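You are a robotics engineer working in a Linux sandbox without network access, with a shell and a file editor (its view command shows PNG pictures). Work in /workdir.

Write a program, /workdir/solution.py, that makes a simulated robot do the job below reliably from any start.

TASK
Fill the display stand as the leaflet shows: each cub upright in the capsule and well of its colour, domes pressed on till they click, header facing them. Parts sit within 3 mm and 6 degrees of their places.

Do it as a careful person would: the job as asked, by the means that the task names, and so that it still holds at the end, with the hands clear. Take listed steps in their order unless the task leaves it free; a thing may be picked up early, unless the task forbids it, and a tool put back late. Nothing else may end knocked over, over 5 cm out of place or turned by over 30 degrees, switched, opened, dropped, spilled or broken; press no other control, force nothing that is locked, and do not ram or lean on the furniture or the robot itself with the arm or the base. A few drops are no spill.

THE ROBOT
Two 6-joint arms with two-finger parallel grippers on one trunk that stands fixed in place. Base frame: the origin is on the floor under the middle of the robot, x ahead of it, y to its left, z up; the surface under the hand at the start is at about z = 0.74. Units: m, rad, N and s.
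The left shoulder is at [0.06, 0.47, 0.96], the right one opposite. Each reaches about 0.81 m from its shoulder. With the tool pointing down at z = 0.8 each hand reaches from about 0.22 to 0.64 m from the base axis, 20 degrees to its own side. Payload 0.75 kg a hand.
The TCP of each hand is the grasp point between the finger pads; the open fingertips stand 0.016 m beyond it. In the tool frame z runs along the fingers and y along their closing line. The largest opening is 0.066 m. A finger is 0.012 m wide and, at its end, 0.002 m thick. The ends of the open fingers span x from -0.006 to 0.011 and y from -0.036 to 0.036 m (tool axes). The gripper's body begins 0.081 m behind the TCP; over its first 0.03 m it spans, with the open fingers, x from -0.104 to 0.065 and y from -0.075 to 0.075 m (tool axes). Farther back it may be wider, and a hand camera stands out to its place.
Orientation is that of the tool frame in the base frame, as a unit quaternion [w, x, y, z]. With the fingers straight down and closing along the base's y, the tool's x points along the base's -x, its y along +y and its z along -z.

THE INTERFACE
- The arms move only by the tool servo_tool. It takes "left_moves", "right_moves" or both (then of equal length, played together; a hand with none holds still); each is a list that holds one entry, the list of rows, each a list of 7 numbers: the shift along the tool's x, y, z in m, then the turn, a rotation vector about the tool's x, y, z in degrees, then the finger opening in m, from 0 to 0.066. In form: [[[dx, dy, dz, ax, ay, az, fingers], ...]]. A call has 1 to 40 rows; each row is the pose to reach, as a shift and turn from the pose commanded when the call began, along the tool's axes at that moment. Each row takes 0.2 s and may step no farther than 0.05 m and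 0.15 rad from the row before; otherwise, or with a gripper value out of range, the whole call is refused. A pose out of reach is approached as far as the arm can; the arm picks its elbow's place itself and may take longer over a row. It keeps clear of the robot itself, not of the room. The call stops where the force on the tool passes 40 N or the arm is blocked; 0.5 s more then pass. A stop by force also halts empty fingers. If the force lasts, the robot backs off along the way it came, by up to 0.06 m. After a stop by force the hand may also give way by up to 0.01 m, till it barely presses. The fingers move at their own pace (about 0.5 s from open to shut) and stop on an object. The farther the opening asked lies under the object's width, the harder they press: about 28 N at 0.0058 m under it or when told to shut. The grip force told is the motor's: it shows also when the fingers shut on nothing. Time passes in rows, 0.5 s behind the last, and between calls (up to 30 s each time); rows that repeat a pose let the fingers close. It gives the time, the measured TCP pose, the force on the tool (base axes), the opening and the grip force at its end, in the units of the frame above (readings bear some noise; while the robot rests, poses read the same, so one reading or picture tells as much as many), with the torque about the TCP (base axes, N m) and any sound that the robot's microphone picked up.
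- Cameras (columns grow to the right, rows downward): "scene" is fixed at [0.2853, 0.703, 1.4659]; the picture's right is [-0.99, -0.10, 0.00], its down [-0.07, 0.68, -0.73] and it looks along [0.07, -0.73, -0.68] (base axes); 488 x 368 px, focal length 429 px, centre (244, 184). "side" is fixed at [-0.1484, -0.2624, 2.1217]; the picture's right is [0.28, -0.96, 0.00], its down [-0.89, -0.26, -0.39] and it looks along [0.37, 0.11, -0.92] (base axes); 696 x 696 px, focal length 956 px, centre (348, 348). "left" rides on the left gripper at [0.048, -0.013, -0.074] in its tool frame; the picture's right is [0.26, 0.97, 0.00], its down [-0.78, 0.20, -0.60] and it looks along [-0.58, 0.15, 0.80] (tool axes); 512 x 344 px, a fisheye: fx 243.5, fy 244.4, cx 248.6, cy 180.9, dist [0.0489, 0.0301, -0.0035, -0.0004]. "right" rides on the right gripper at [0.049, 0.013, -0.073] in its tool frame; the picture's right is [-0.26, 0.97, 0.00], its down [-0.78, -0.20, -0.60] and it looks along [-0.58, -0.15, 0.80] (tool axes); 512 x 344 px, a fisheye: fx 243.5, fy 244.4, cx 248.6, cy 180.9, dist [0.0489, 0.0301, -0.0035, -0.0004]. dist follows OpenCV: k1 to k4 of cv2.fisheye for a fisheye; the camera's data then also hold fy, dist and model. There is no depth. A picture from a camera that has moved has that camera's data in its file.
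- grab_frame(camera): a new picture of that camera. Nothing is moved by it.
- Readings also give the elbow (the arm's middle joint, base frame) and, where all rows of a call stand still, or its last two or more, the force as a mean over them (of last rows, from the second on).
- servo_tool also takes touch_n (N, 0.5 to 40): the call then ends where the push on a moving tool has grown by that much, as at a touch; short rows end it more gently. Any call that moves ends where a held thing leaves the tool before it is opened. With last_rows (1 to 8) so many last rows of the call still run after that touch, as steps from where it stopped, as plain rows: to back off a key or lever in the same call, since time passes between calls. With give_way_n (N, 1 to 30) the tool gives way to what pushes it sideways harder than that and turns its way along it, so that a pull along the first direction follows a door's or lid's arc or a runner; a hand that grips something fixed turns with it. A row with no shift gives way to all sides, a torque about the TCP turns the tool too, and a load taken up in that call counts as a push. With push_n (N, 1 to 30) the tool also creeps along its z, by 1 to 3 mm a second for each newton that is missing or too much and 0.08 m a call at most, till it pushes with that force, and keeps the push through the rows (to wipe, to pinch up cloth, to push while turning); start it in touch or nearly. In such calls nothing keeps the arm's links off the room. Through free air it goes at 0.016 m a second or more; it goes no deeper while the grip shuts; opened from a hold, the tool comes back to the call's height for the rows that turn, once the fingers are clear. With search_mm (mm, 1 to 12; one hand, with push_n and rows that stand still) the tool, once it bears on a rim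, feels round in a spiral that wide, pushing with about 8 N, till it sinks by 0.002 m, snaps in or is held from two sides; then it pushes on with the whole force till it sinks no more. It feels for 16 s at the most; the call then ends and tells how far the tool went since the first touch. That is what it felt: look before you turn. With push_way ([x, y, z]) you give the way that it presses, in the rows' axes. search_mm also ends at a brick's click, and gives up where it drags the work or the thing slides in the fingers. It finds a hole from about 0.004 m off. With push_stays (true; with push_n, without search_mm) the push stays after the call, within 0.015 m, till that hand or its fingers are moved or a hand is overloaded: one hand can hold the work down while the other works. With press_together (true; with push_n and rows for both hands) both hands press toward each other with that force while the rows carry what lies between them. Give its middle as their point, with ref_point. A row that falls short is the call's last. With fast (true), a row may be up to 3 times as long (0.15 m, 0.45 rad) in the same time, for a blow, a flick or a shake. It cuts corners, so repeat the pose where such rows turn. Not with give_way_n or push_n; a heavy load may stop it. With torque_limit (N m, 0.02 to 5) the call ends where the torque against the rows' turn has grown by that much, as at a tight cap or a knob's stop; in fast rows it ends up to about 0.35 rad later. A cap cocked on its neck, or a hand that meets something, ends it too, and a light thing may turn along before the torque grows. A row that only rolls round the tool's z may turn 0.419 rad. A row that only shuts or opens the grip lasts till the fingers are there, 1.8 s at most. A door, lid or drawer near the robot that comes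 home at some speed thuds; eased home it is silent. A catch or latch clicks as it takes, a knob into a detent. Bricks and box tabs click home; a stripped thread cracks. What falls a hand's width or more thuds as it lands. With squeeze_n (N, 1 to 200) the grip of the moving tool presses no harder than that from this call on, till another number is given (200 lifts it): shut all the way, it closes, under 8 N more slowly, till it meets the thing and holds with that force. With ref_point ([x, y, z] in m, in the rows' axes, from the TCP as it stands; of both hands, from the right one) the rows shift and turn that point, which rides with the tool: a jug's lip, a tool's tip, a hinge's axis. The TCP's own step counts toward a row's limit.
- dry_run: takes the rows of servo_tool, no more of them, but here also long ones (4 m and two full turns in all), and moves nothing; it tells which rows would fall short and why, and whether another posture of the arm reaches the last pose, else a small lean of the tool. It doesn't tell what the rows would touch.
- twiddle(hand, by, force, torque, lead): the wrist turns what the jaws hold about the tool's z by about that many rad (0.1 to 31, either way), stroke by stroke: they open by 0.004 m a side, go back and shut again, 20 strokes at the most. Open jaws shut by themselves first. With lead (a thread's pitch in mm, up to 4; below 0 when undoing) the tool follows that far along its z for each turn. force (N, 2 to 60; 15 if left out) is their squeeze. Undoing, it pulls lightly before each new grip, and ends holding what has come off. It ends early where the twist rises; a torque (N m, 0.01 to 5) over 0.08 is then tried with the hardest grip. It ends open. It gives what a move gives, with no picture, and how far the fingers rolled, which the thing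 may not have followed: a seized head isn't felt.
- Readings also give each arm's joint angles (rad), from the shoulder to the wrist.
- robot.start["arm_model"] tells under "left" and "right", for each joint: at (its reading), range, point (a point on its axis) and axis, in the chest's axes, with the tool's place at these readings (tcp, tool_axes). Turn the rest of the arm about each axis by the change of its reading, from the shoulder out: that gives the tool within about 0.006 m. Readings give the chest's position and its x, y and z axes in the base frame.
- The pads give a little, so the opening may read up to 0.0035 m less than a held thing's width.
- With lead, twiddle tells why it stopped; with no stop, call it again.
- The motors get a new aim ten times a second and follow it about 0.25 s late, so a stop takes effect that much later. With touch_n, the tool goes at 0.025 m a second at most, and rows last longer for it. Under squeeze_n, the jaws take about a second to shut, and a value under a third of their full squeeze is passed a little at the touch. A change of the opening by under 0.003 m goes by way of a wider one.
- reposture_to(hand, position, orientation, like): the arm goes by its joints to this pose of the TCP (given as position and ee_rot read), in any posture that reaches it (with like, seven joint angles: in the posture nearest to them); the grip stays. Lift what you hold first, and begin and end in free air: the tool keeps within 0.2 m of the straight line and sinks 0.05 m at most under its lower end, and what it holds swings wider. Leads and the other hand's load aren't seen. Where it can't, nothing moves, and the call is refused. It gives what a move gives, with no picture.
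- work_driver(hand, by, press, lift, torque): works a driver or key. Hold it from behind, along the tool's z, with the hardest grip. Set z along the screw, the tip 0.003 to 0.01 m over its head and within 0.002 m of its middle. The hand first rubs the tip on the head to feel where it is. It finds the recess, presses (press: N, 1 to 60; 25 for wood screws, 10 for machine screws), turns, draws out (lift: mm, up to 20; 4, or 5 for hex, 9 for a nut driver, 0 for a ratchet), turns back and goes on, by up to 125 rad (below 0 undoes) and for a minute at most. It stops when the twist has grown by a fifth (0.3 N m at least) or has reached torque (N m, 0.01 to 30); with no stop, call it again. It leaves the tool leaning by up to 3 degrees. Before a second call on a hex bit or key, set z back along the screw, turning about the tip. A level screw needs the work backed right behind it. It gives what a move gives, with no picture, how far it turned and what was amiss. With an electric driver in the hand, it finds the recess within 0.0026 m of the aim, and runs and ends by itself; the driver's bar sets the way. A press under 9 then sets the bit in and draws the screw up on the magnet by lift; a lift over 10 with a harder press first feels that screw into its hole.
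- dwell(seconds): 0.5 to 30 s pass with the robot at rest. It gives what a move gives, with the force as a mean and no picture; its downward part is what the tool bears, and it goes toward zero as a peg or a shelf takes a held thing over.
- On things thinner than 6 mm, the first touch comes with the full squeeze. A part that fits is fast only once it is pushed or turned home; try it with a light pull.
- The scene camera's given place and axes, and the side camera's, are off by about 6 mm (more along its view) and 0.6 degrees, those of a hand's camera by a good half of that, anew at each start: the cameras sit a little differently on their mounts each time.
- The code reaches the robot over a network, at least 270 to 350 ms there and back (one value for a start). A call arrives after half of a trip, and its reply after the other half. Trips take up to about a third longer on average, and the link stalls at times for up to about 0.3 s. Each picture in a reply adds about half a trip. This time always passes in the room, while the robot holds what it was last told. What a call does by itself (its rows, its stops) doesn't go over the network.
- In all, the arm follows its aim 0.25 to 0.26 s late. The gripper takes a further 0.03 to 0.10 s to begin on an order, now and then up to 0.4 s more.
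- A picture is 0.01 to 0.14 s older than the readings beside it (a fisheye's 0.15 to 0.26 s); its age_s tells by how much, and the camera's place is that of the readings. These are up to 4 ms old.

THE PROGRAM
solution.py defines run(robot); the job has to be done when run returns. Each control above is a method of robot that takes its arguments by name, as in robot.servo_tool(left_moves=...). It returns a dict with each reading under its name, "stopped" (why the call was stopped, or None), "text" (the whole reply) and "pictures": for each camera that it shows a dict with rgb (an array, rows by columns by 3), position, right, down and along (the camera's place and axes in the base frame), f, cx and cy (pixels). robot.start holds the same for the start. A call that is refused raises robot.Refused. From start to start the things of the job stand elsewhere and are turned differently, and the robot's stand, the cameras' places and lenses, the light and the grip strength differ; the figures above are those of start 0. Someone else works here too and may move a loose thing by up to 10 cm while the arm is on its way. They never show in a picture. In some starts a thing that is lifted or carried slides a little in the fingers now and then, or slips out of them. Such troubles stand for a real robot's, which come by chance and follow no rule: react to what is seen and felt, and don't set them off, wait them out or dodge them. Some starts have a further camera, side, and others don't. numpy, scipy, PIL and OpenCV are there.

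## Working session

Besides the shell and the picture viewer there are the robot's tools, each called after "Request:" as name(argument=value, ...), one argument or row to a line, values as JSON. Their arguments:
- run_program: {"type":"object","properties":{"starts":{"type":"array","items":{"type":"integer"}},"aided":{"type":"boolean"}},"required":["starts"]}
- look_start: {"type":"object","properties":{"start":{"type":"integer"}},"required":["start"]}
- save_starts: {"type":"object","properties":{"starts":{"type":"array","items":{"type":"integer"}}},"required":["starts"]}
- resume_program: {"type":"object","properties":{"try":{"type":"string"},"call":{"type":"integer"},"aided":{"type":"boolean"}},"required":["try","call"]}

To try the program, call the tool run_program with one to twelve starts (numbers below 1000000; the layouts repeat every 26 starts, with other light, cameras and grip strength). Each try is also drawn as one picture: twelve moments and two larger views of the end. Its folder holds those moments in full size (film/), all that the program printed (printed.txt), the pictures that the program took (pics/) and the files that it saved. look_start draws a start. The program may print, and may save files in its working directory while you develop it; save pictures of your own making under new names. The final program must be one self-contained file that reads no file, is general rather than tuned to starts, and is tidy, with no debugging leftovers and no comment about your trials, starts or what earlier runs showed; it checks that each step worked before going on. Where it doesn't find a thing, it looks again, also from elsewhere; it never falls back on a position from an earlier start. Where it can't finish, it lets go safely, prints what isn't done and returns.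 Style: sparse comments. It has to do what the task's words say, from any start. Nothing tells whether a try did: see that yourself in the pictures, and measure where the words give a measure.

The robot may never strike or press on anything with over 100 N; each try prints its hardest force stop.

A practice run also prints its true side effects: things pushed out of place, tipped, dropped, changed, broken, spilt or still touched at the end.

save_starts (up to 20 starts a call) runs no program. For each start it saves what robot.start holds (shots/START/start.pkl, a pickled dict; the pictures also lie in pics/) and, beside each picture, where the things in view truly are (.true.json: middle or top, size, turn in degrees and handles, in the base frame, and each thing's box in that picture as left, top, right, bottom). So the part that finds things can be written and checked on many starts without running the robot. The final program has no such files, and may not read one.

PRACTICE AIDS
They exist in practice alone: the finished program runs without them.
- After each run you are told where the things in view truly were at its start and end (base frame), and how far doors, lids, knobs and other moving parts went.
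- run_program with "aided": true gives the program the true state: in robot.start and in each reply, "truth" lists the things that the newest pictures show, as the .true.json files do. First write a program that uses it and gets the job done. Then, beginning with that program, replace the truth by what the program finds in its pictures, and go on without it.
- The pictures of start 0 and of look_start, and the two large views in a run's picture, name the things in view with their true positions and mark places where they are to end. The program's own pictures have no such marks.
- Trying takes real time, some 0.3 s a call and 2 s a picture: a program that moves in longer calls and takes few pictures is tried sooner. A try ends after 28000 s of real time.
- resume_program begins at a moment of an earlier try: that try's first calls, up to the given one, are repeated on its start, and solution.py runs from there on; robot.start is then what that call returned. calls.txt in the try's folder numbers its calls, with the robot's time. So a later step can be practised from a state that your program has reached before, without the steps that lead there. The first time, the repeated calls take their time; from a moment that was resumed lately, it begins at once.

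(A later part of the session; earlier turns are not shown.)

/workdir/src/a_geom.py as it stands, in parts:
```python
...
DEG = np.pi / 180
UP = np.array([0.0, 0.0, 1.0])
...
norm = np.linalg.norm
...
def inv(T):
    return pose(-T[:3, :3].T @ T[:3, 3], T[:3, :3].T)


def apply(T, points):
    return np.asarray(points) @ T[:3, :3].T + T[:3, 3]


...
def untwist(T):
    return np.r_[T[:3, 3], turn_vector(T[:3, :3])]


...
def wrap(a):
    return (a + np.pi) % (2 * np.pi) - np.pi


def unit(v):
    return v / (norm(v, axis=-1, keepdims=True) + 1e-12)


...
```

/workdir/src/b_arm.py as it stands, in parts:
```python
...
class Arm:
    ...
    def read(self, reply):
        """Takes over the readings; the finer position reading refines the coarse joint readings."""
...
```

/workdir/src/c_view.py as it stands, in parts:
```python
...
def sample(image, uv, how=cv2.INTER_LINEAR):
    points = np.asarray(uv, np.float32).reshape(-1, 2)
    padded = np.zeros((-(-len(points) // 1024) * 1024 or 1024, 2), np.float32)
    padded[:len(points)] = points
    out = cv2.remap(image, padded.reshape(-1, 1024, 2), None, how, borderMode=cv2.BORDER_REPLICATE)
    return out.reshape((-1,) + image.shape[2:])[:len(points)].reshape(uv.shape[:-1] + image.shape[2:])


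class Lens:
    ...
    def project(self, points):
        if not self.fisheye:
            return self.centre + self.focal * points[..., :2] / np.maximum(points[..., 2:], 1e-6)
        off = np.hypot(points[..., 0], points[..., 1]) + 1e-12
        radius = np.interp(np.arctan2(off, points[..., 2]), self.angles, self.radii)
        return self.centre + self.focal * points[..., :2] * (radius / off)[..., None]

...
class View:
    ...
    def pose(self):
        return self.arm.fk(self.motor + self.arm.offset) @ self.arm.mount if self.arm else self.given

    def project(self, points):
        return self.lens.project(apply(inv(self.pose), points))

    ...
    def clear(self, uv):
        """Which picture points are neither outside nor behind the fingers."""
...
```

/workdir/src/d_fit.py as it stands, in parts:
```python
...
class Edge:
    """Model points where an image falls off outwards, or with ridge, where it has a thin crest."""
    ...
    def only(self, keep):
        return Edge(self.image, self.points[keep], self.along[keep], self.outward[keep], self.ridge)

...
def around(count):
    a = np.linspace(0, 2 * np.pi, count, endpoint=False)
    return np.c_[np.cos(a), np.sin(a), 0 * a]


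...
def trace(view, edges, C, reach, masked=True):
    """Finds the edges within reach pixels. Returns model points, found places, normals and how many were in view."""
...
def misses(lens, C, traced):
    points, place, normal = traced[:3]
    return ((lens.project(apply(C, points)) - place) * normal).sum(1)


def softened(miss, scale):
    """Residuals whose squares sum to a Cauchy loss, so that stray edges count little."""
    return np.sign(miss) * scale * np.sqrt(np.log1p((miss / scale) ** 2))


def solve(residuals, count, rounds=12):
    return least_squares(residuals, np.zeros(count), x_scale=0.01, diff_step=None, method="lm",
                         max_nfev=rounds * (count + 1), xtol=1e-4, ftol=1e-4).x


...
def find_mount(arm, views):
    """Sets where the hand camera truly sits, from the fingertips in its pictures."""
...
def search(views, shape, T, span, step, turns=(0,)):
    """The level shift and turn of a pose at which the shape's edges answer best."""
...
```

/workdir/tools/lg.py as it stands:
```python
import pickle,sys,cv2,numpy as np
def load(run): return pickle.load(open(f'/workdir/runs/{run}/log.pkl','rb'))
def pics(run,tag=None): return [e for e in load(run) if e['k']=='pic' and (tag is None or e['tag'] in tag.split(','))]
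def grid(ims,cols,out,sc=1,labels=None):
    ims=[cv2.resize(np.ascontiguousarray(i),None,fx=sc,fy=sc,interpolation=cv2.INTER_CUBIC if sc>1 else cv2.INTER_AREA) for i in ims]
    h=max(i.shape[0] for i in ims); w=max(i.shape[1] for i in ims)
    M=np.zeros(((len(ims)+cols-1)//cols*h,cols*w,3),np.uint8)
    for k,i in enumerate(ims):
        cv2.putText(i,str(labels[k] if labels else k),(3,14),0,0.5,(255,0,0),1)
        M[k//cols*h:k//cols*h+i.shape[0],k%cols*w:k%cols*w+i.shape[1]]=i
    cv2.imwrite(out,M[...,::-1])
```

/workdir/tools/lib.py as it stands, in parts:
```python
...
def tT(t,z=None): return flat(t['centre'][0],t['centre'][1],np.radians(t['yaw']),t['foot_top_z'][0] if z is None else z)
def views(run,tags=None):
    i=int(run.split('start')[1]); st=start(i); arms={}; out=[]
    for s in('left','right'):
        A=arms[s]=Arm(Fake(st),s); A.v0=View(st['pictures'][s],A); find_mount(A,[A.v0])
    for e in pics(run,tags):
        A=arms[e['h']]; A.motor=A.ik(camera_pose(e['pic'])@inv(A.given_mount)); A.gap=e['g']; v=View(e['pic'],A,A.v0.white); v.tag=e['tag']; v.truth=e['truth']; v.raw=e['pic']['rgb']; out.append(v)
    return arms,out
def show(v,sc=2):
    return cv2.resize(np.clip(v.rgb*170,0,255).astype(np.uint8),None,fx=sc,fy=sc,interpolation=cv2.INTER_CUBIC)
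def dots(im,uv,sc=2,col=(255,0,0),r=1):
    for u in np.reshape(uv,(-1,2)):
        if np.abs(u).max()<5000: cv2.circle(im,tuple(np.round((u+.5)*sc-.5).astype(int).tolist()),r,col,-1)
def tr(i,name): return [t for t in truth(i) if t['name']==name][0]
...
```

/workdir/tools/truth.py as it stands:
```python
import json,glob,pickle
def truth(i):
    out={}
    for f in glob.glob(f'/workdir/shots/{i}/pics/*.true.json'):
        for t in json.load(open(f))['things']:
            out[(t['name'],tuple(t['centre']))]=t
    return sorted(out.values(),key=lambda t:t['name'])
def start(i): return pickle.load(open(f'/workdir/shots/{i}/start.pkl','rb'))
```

View /workdir/v/a.png

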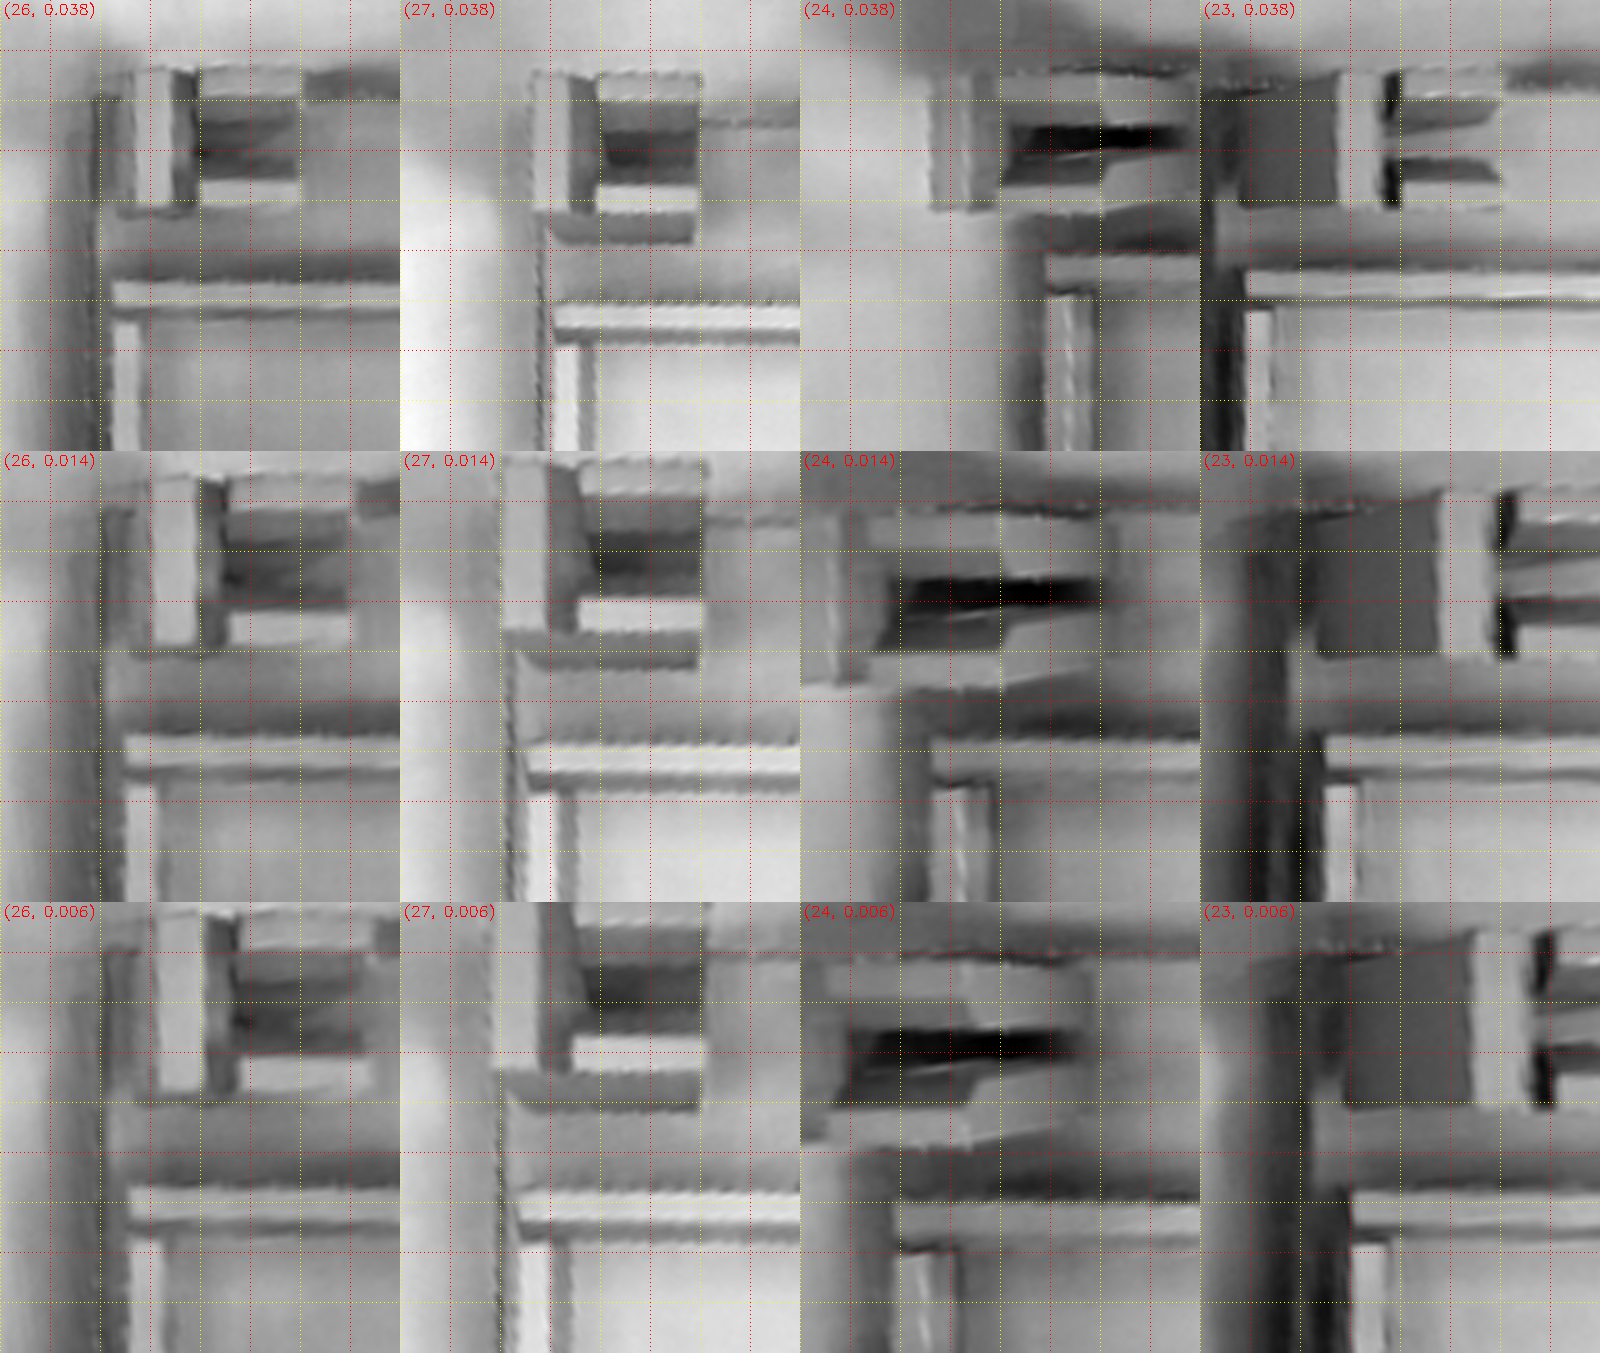

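```bash
cd /workdir; export OMP_NUM_THREADS=1
cat > /tmp/f6.py <<'EOF'
exec(open('/workdir/tools/lib.py').read())
run='007_start25'; arms,V=views(run); arms['left'].offset=np.array([-0.006745005665648804, -0.0030154983504168047, -0.0004824896874943247, 0.012711670100096934, -0.0019996069467821047, -0.02423141064454765])
T=tT(tr(25,'display stand'))
# draw, in the cross-section plane, the rays on which each view shows a long edge
def section(axis,span,rng,out):
    W=np.zeros((500,int((rng[1]-rng[0])/4e-5),3),np.float32); u,z=np.meshgrid(rng[0]+np.arange(W.shape[1])*4e-5,0.017-np.arange(500)*4e-5)
    G=np.zeros(u.shape); N=G+1e-3; Gg=G.copy()
    for v in V:
        eye=apply(inv(T),v.pose[:3,3])
        if norm(eye)>0.24: continue
        a=np.arange(rng[0]-.03,rng[1]+.03,1e-4); P=np.zeros((len(a),40,3)); P[...,axis]=a[:,None]; P[...,1-axis]=np.linspace(*span,40); P[...,2]=0.007
        uv=v.project(apply(T,P)); ok=v.clear(uv); m=(a>rng[0]-.004)&(a<rng[1]+.004); cols=ok[m].all(0)
        if cols.sum()<8: continue
        pr=np.log(sample(v.rgb,uv,cv2.INTER_CUBIC)[:,cols].mean(1).clip(.02)); g=norm(np.gradient(pr,axis=0),axis=1); g=g/(ndimage.gaussian_filter1d(g,8)+.004); pk=(g>np.roll(g,1))&(g>np.roll(g,-1))&(g>.7)
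        line=ndimage.gaussian_filter1d(pk*g,1.)
        at=eye[axis]+(u-eye[axis])*(0.007-eye[2])/(z-eye[2]); G+=np.interp(at,a,line); N+=1
    im=np.dstack([np.clip(G/G.max()*330,0,255).astype(np.uint8)]*3)
    for k in range(-2,17): im[int((17-k)*25)-1,::6]=(255,0,0) if k%5 else (255,255,0)
    for k in range(int(np.ceil(rng[0]*1e3)),int(rng[1]*1e3)): im[::6,int(round((k*1e-3-rng[0])/4e-5))]=(255,0,0) if k%5 else (255,255,0)
    print(N.max()); return im
grid([section(1,(-.09,.0),(-.05,-.03),0),section(1,(-.085,.0),(.01,.03),0),section(1,(-.085,.0),(.035,.055),0),section(0,(-.03,.01),(-.115,-.095),0),section(0,(-.03,.01),(.095,.115),0)],3,'/workdir/v/a.png',1,['y-50..-30','y10..30','y35..55','x-115..-95','x95..115'])
EOF
time python3 /tmp/f6.py
```

```text
22.000999999999998
23.000999999999998
23.000999999999998
17.000999999999998
15.001
real	0m5.461s
user	0m4.898s
sys	0m0.525s
```

View /workdir/v/a.png

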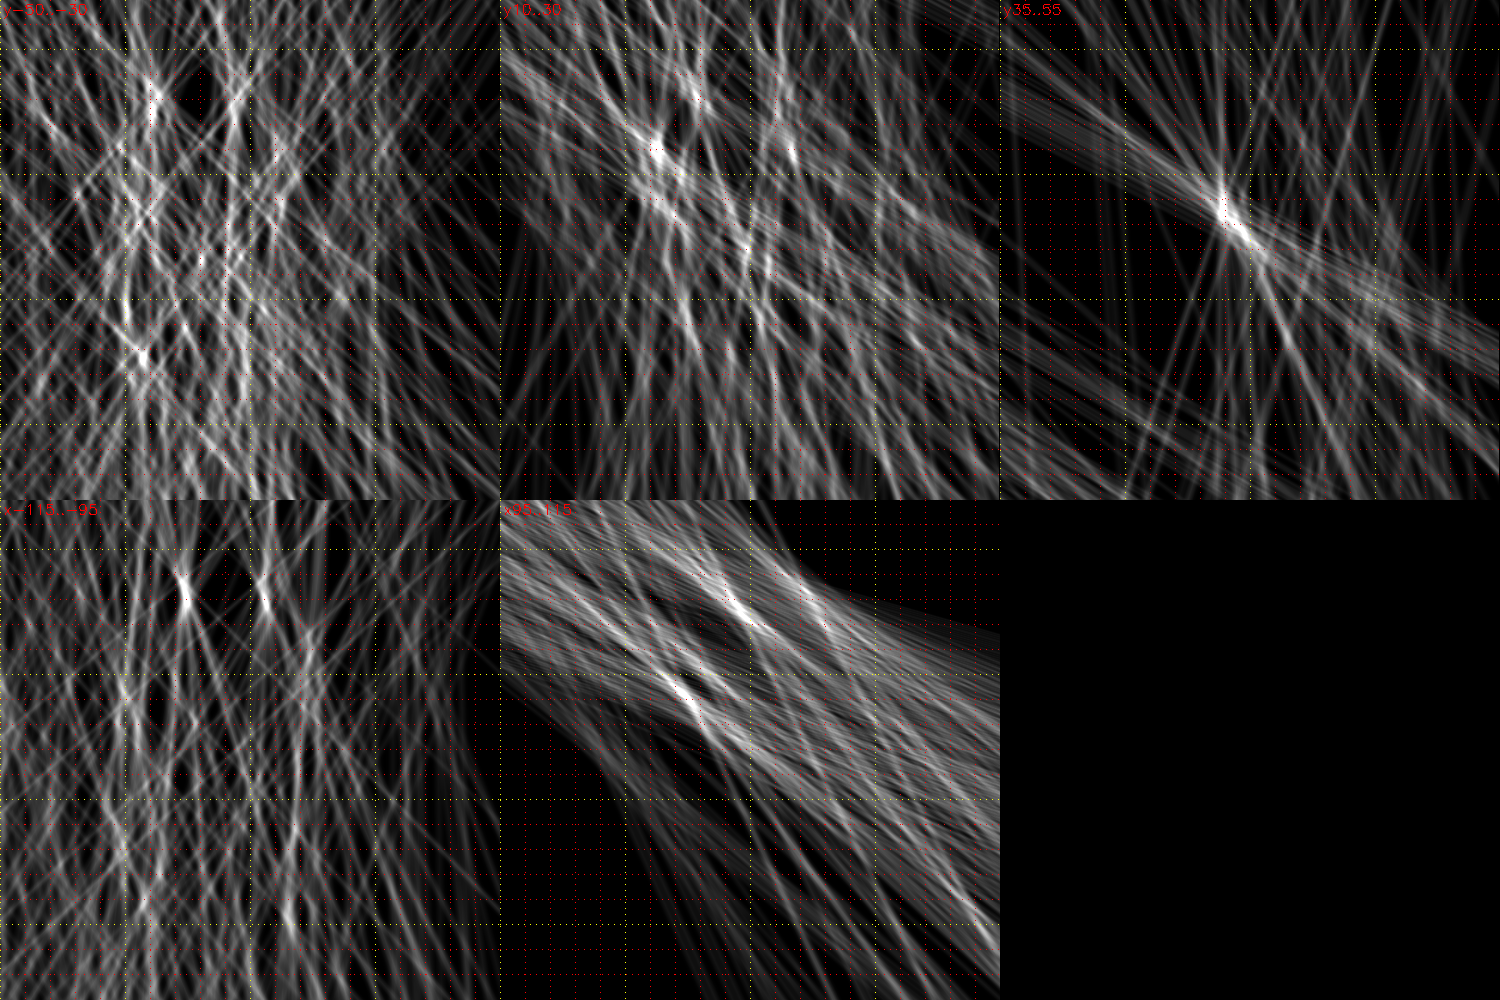

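```bash
cd /workdir; export OMP_NUM_THREADS=1
cat > /tmp/f7.py <<'EOF'
exec(open('/workdir/tools/lib.py').read())
def zoom(v,P,half,n=330):
    c=v.pose[:3,3]; d=unit(P-c); s=unit(np.cross(d,UP)); u=np.cross(s,d); a,b=np.meshgrid(np.linspace(-half,half,n),np.linspace(half,-half,n))
    return np.clip(sample(v.rgb,v.project(P+a[...,None]*s+b[...,None]*u),cv2.INTER_CUBIC)*175,0,255).astype(np.uint8),int(np.degrees(np.arcsin(-d[2]))),int(norm(P-c)*1000)
run='007_start25'; arms,V=views(run); arms['left'].offset=np.array([-0.006745005665648804, -0.0030154983504168047, -0.0004824896874943247, 0.012711670100096934, -0.0019996069467821047, -0.02423141064454765])
ims=[];lab=[]
for name,ids in(('blue cub',(28,30,31,33,35)),('yellow cub',(36,38,39,41,42)),('pink cub',(43,45,47,49,50))):
    t=tr(25,name)
    for i in ids:
        im,e,d=zoom(V[i],np.array(t['centre']),0.025); ims.append(im); az=np.degrees(wrap(np.arctan2(*(V[i].pose[:3,3]-t['centre'])[1::-1])-np.radians(t['yaw']))); lab.append((i,e,d,int(az)))
arms,V=views('006_start18')
for i,name in((25,'pink capsule cup'),(28,'yellow capsule cup'),(29,'yellow capsule cup'),(31,'blue capsule cup'),(27,'blue capsule cup')):
    im,e,d=zoom(V[i],np.array(tr(18,name)['centre']),0.045); ims.append(im); lab.append((i,e,d))
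grid(ims,5,'/workdir/v/a.png',1,lab)
EOF
time python3 /tmp/f7.py
```

```text
real	0m4.058s
user	0m2.719s
sys	0m1.379s
```

View /workdir/v/a.png

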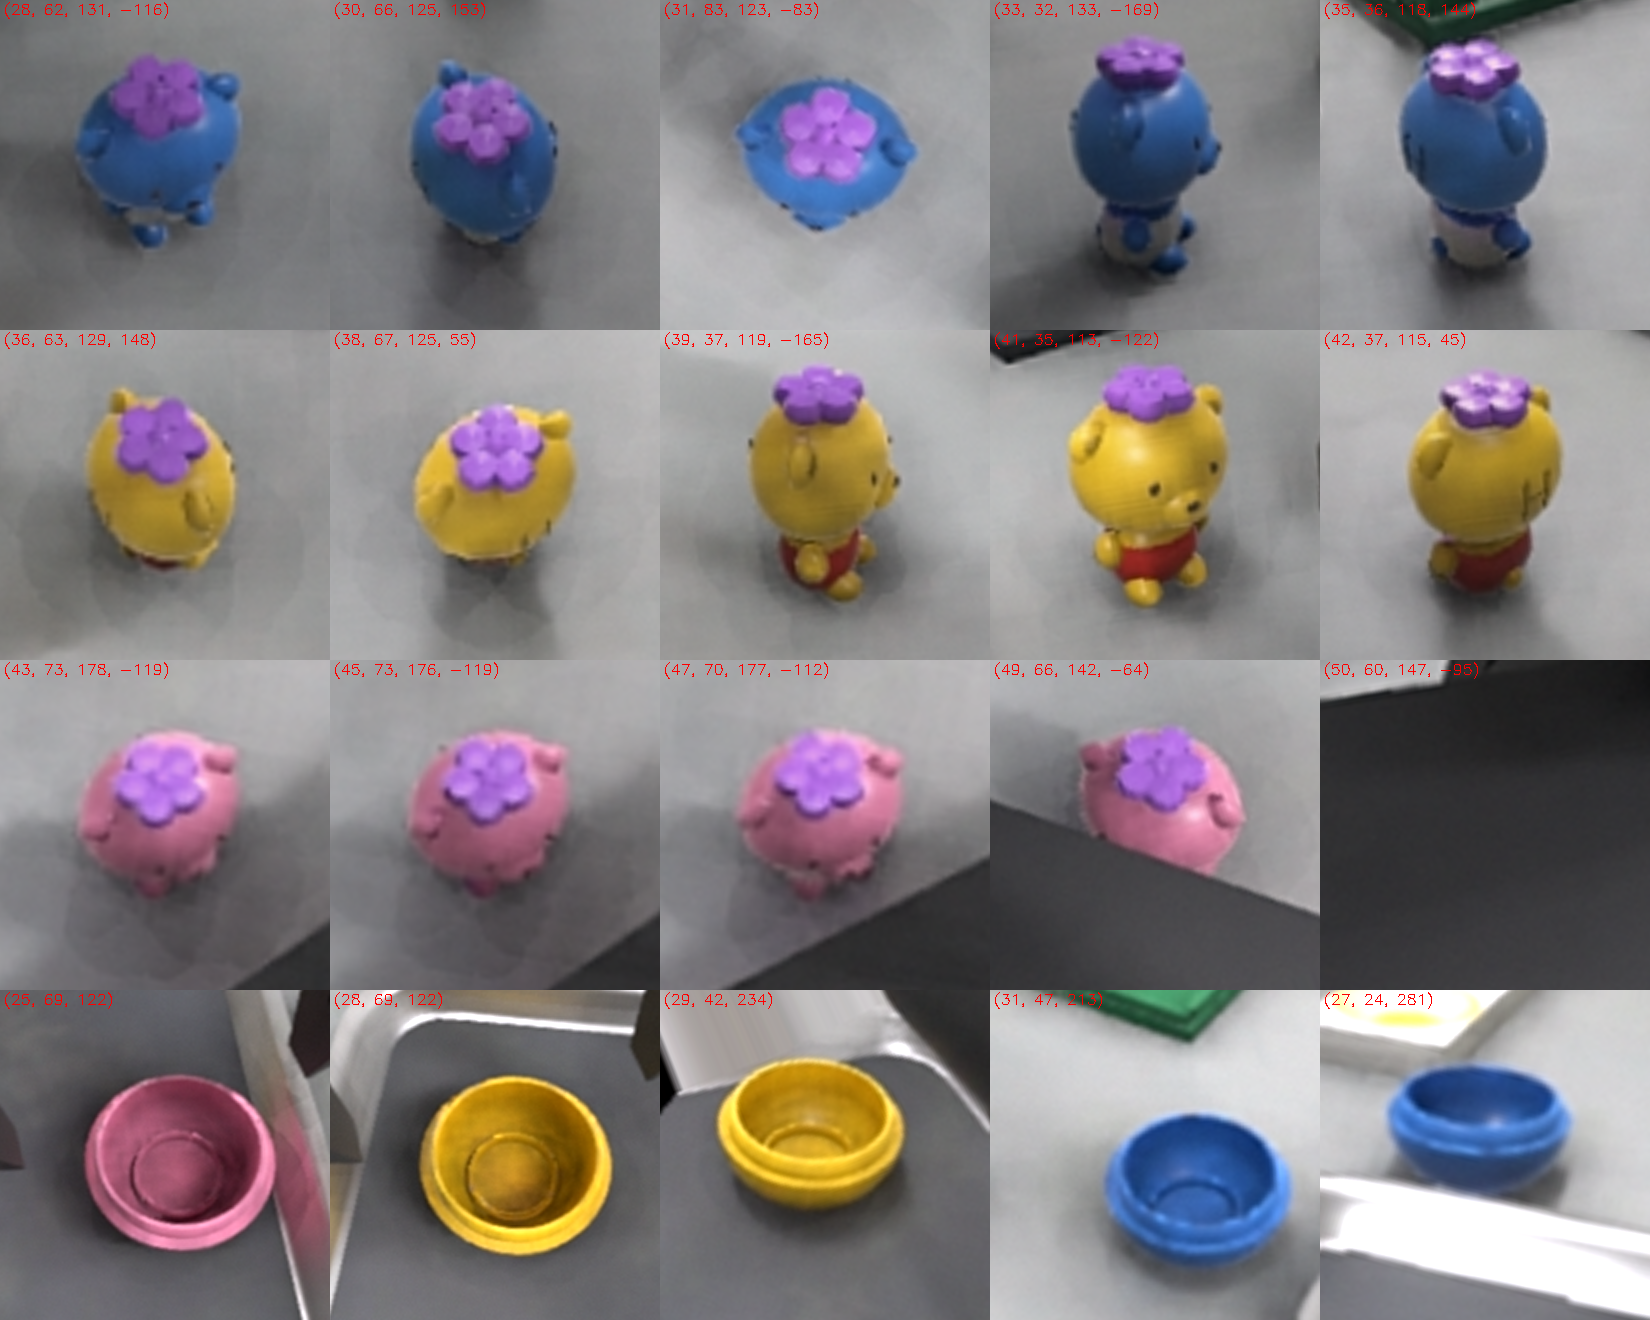

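```bash
cd /workdir; export OMP_NUM_THREADS=1; python3 -c "
exec(open('/workdir/tools/lib.py').read())
P=pics('008_start20','leaflet')
grid([e['pic']['rgb'][::-1,::-1][100:344,60:460] for e in P],2,'v/a.png',2.2)
"
```

```text
(no output)
```

View /workdir/v/a.png

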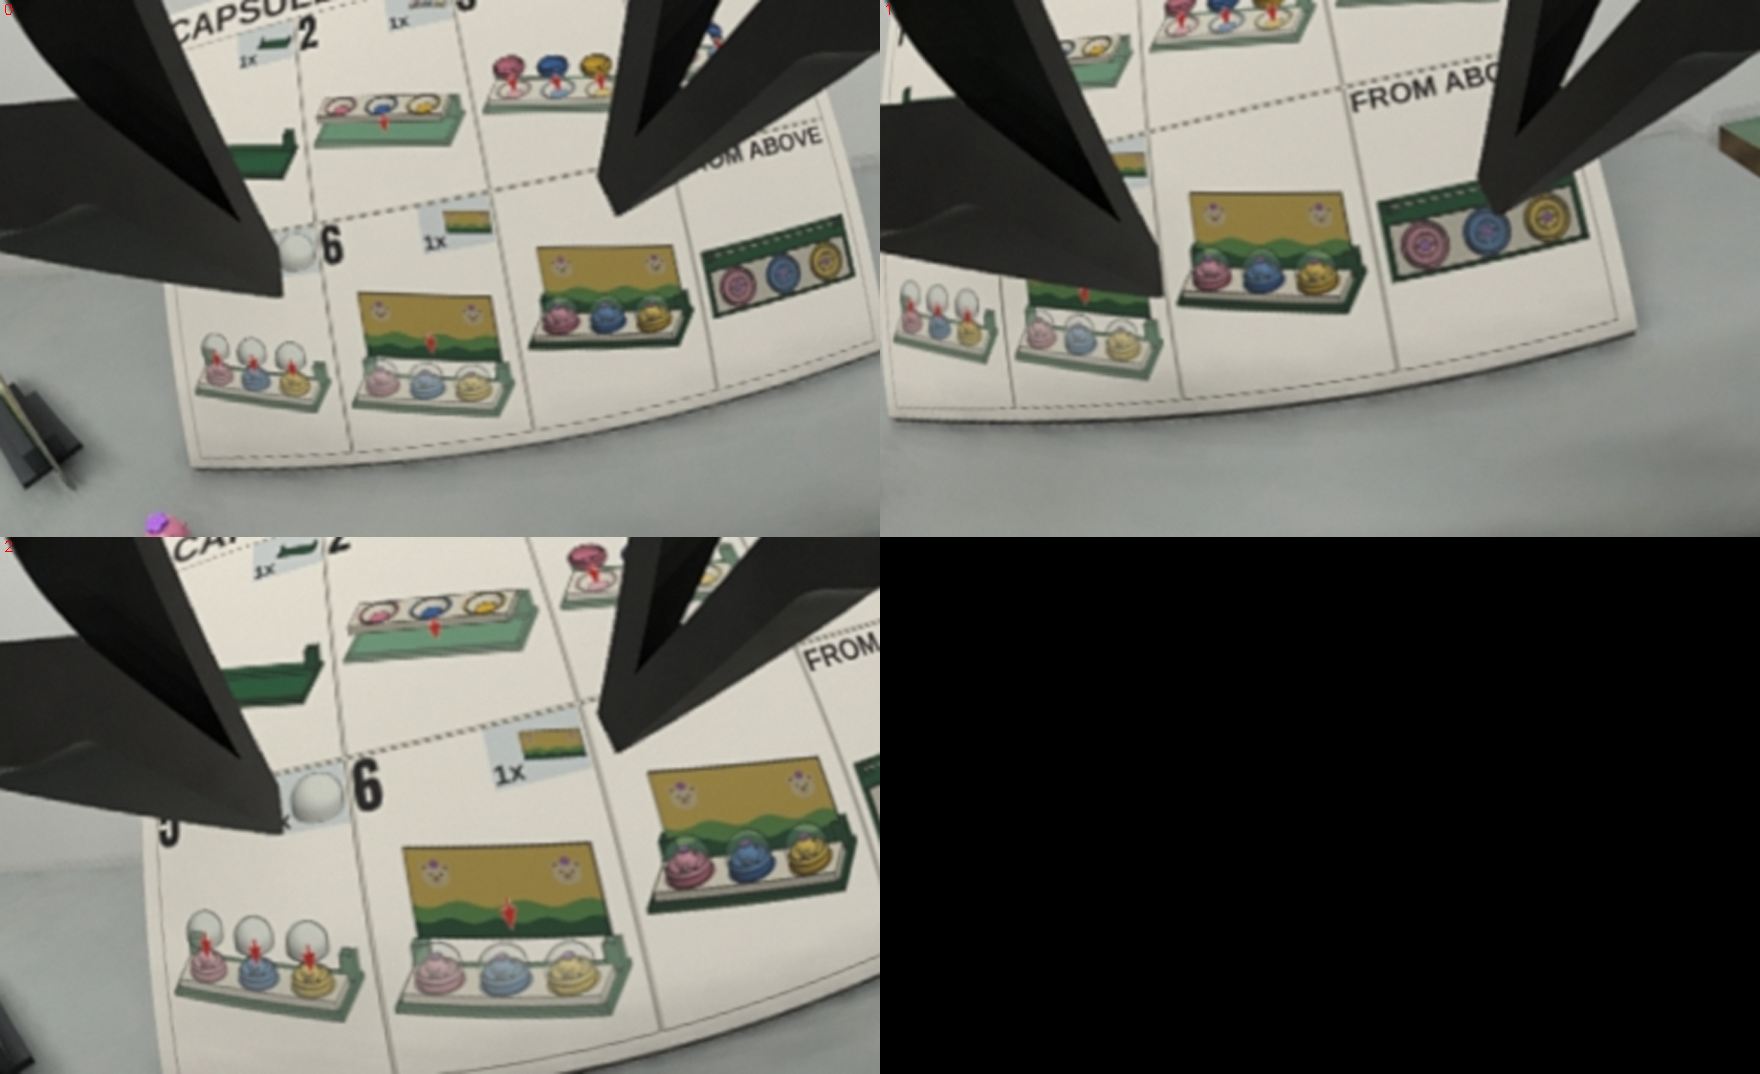

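```bash
cd /workdir; export OMP_NUM_THREADS=1
cat > /tmp/f8.py <<'EOF'
exec(open('/workdir/tools/lib.py').read())
def parts(g,colour):
    g=g*.001
    L=[(colour,(0,0,g[0]),g[1:4])]
    for s in(-1,1):
        L+=[(colour,(s*g[4],g[5],g[6]),g[7:10]),(colour,(s*g[10],g[11],g[12]),g[13:16]),(colour,(s*g[16],g[17],g[18]),g[19:22])]
    L+=[(colour,(0,g[22],g[23]),g[24:27])]
    for k in range(5):
        a=(90+72*k)*DEG+g[27]*100; L+=[('purple',(g[28]*np.cos(a),g[32]+g[28]*np.sin(a),g[29]),(g[30],g[30],g[31]))]
    L+=[('purple',(0,g[32],g[29]),(.004,.004,g[31])),(None,(0,0,.006),(.0063,.0058,.007))]
    return L
def lumps(L,eye,ret=False):
    names=[l[0] for l in L]; C=np.array([l[1] for l in L]); R=np.array([l[2] for l in L]); out=[]
    for i,(name,c,r) in enumerate(zip(names,C,R)):
        if name is None: continue
        e=(eye-c)/r; side=unit(np.cross(e,np.eye(3)[np.abs(e).argmin()])); u=e/(e@e)+np.sqrt(1-1/(e@e))*around(int(8+2600*r.max()))@np.array([side,np.cross(unit(e),side),e])
        P=c+r*u; n=unit(u/r); d=(P+.0003*n-eye)[:,None]/R; o=(eye-C)/R; t=-(d*o).sum(-1)/(d*d).sum(-1); hit=norm(o+t[...,None]*d,axis=-1)<1
        keep=~(hit&((t<1)|np.array([m==name for m in names]))).any(1)
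        if keep.any(): E=Edge(name,P,np.cross(n,P-eye),n).only(keep); E.i=i; out.append(E)
    return out
g0=np.array([22.5,12.3,9.7,10.5, 10.5,0,29.5,2.5,1.8,3, 6.7,-1,8,2,2,3, 4,-5.5,2,2.5,3,2, -9.3,18.5,3,2,2.3, 0,4.3,34.6,2.9,1.4,0]); g=g0.copy()
run='007_start25'; arms,V=views(run); arms['left'].offset=np.array([-0.006745005665648804, -0.0030154983504168047, -0.0004824896874943247, 0.012711670100096934, -0.0019996069467821047, -0.02423141064454765])
S=[]
for c in COLOURS:
    for v in V:
        if v.tag==c+' cub':
            T=tT(tr(25,c+' cub'))
            if v.clear(v.project(T[:3,3]+[0,0,.02])[None])[0]: S.append([v,c,T,T])
for it in range(5):
    D=[]
    for s in S:
        v,c,T,T0=s; shape=lambda eye:lumps(parts(g,c),eye)
        if it==0: T=search([v],shape,T,.004,.001)
        s[2]=T=fit([v],shape,T,[.003,.003,.0003,.005,.005,.02],(3,2),T0)[0]; C=inv(v.pose)@T; L=parts(g,c)
        for E in shape(inv(C)[:3,3]):
            P,m,n,_=trace(v,[E],C,2); D.append((v,C,E.i,(P-L[E.i][1])/L[E.i][2],m,n))
    def f(x):
        L=parts(g+x*1000,'x'); return np.concatenate([softened(misses(v.lens,C,(L[i][1]+u*L[i][2],m,n)),.5) for v,C,i,u,m,n in D]+[(g+x*1000-g0)/1.5])
    x=solve(f,len(g),4); g=g+x*1000; print(np.round(g,1).tolist(),np.median(abs(f(0*x))))
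print(np.array([untwist(inv(s[3])@s[2])*[1e3,1e3,1e3,57,57,57] for s in S]).round(1))
ims=[]
for v,c,T,T0 in S[:18]:
    im=show(v,5); P=np.concatenate([E.points for E in lumps(parts(g,c),apply(inv(T),v.pose[:3,3]))]); uv=v.project(apply(T,P)); dots(im,uv,5); u=(np.clip(uv.mean(0),50,[460,290])*5).astype(int); ims.append(im[u[1]-200:u[1]+200,u[0]-200:u[0]+200])
grid(ims,6,'/workdir/v/a.png',.7)
EOF
time python3 /tmp/f8.py
```

```text
[22.7, 12.2, 10.0, 10.6, 10.0, -0.1, 28.9, 2.6, 1.8, 3.1, 7.6, -0.9, 8.7, 2.3, 2.1, 2.5, 4.4, -5.3, 2.2, 2.5, 2.7, 2.1, -9.7, 19.3, 3.5, 1.8, 2.1, -0.0, 3.7, 34.4, 2.8, 2.0, -0.2] 0.257849550534475
[22.8, 12.1, 10.0, 10.7, 9.9, -0.0, 28.7, 2.7, 2.0, 3.1, 8.0, -0.9, 9.0, 2.1, 2.2, 2.6, 4.5, -5.3, 2.2, 2.5, 2.6, 2.1, -9.7, 19.8, 3.8, 1.9, 2.5, -0.0, 3.5, 34.4, 2.8, 2.2, -0.1] 0.22797141224346296
[22.9, 12.1, 10.0, 10.7, 10.0, 0.0, 28.7, 2.6, 2.0, 3.0, 8.0, -0.8, 9.0, 2.1, 2.2, 2.6, 4.5, -5.3, 2.3, 2.5, 2.6, 2.1, -9.7, 20.0, 3.8, 1.8, 2.6, -0.0, 3.4, 34.4, 2.9, 2.2, -0.1] 0.23091971865323935
[22.9, 12.1, 10.0, 10.8, 10.1, 0.0, 28.7, 2.5, 1.9, 3.0, 8.0, -0.8, 9.0, 2.1, 2.2, 2.5, 4.5, -5.3, 2.3, 2.5, 2.6, 2.1, -9.7, 20.0, 3.8, 1.8, 2.6, -0.0, 3.4, 34.4, 2.9, 2.2, -0.1] 0.22602752627244985
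[22.9, 12.1, 10.0, 10.7, 10.1, 0.1, 28.7, 2.5, 1.9, 3.0, 8.0, -0.8, 9.1, 2.1, 2.2, 2.5, 4.5, -5.3, 2.3, 2.5, 2.6, 2.1, -9.7, 20.0, 3.8, 1.8, 2.6, -0.0, 3.4, 34.4, 2.9, 2.2, -0.1] 0.22412938069818167
[[-0.   1.5  0.  -0.  -0.   0. ]
 [ 0.   1.9  0.   0.  -0.   0.1]
 [ 0.   1.8  0.  -0.  -0.   0.1]
 [ 0.   1.9  0.   0.  -0.   0. ]
 [ 0.   1.7  0.   0.  -0.   0. ]
 [ 0.3  1.9  0.   0.  -0.  -0.1]
 [ 0.2  1.6  0.   0.  -0.   0. ]
 [ 0.   0.   0.   0.   0.   0. ]
 [ 0.3  2.4 -0.   0.  -0.   0. ]
 [-0.3  1.8 -0.  -0.  -0.   0. ]
 [ 0.4  1.7 -0.   0.  -0.  -0.2]
 [-0.   1.8 -0.  -0.   0.  -0.1]
 [-0.5  2.8  0.   0.  -0.  -0. ]
 [ 1.7  2.3 -0.   0.   0.  -0.1]
 [-1.1  2.   0.  -0.  -0.   0. ]
 [ 1.5  1.2  0.  -0.  -0.   0. ]
 [ 0.4  0.4 -0.  -0.   0.  -0.1]
 [ 0.   1.2  0.  -0.   0.   0. ]
 [-0.   0.2 -0.  -0.  -0.   0.1]
 [ 1.7  1.2  0.  -0.   0.   0. ]
 [ 0.6 -1.4  0.   0.  -0.  -0. ]
 [ 0.6  2.4  0.1 -0.  -0.   0. ]
 [-0.9 -0.6  0.   0.  -0.   0.1]]
real	0m38.803s
user	0m29.675s
sys	0m4.651s
```

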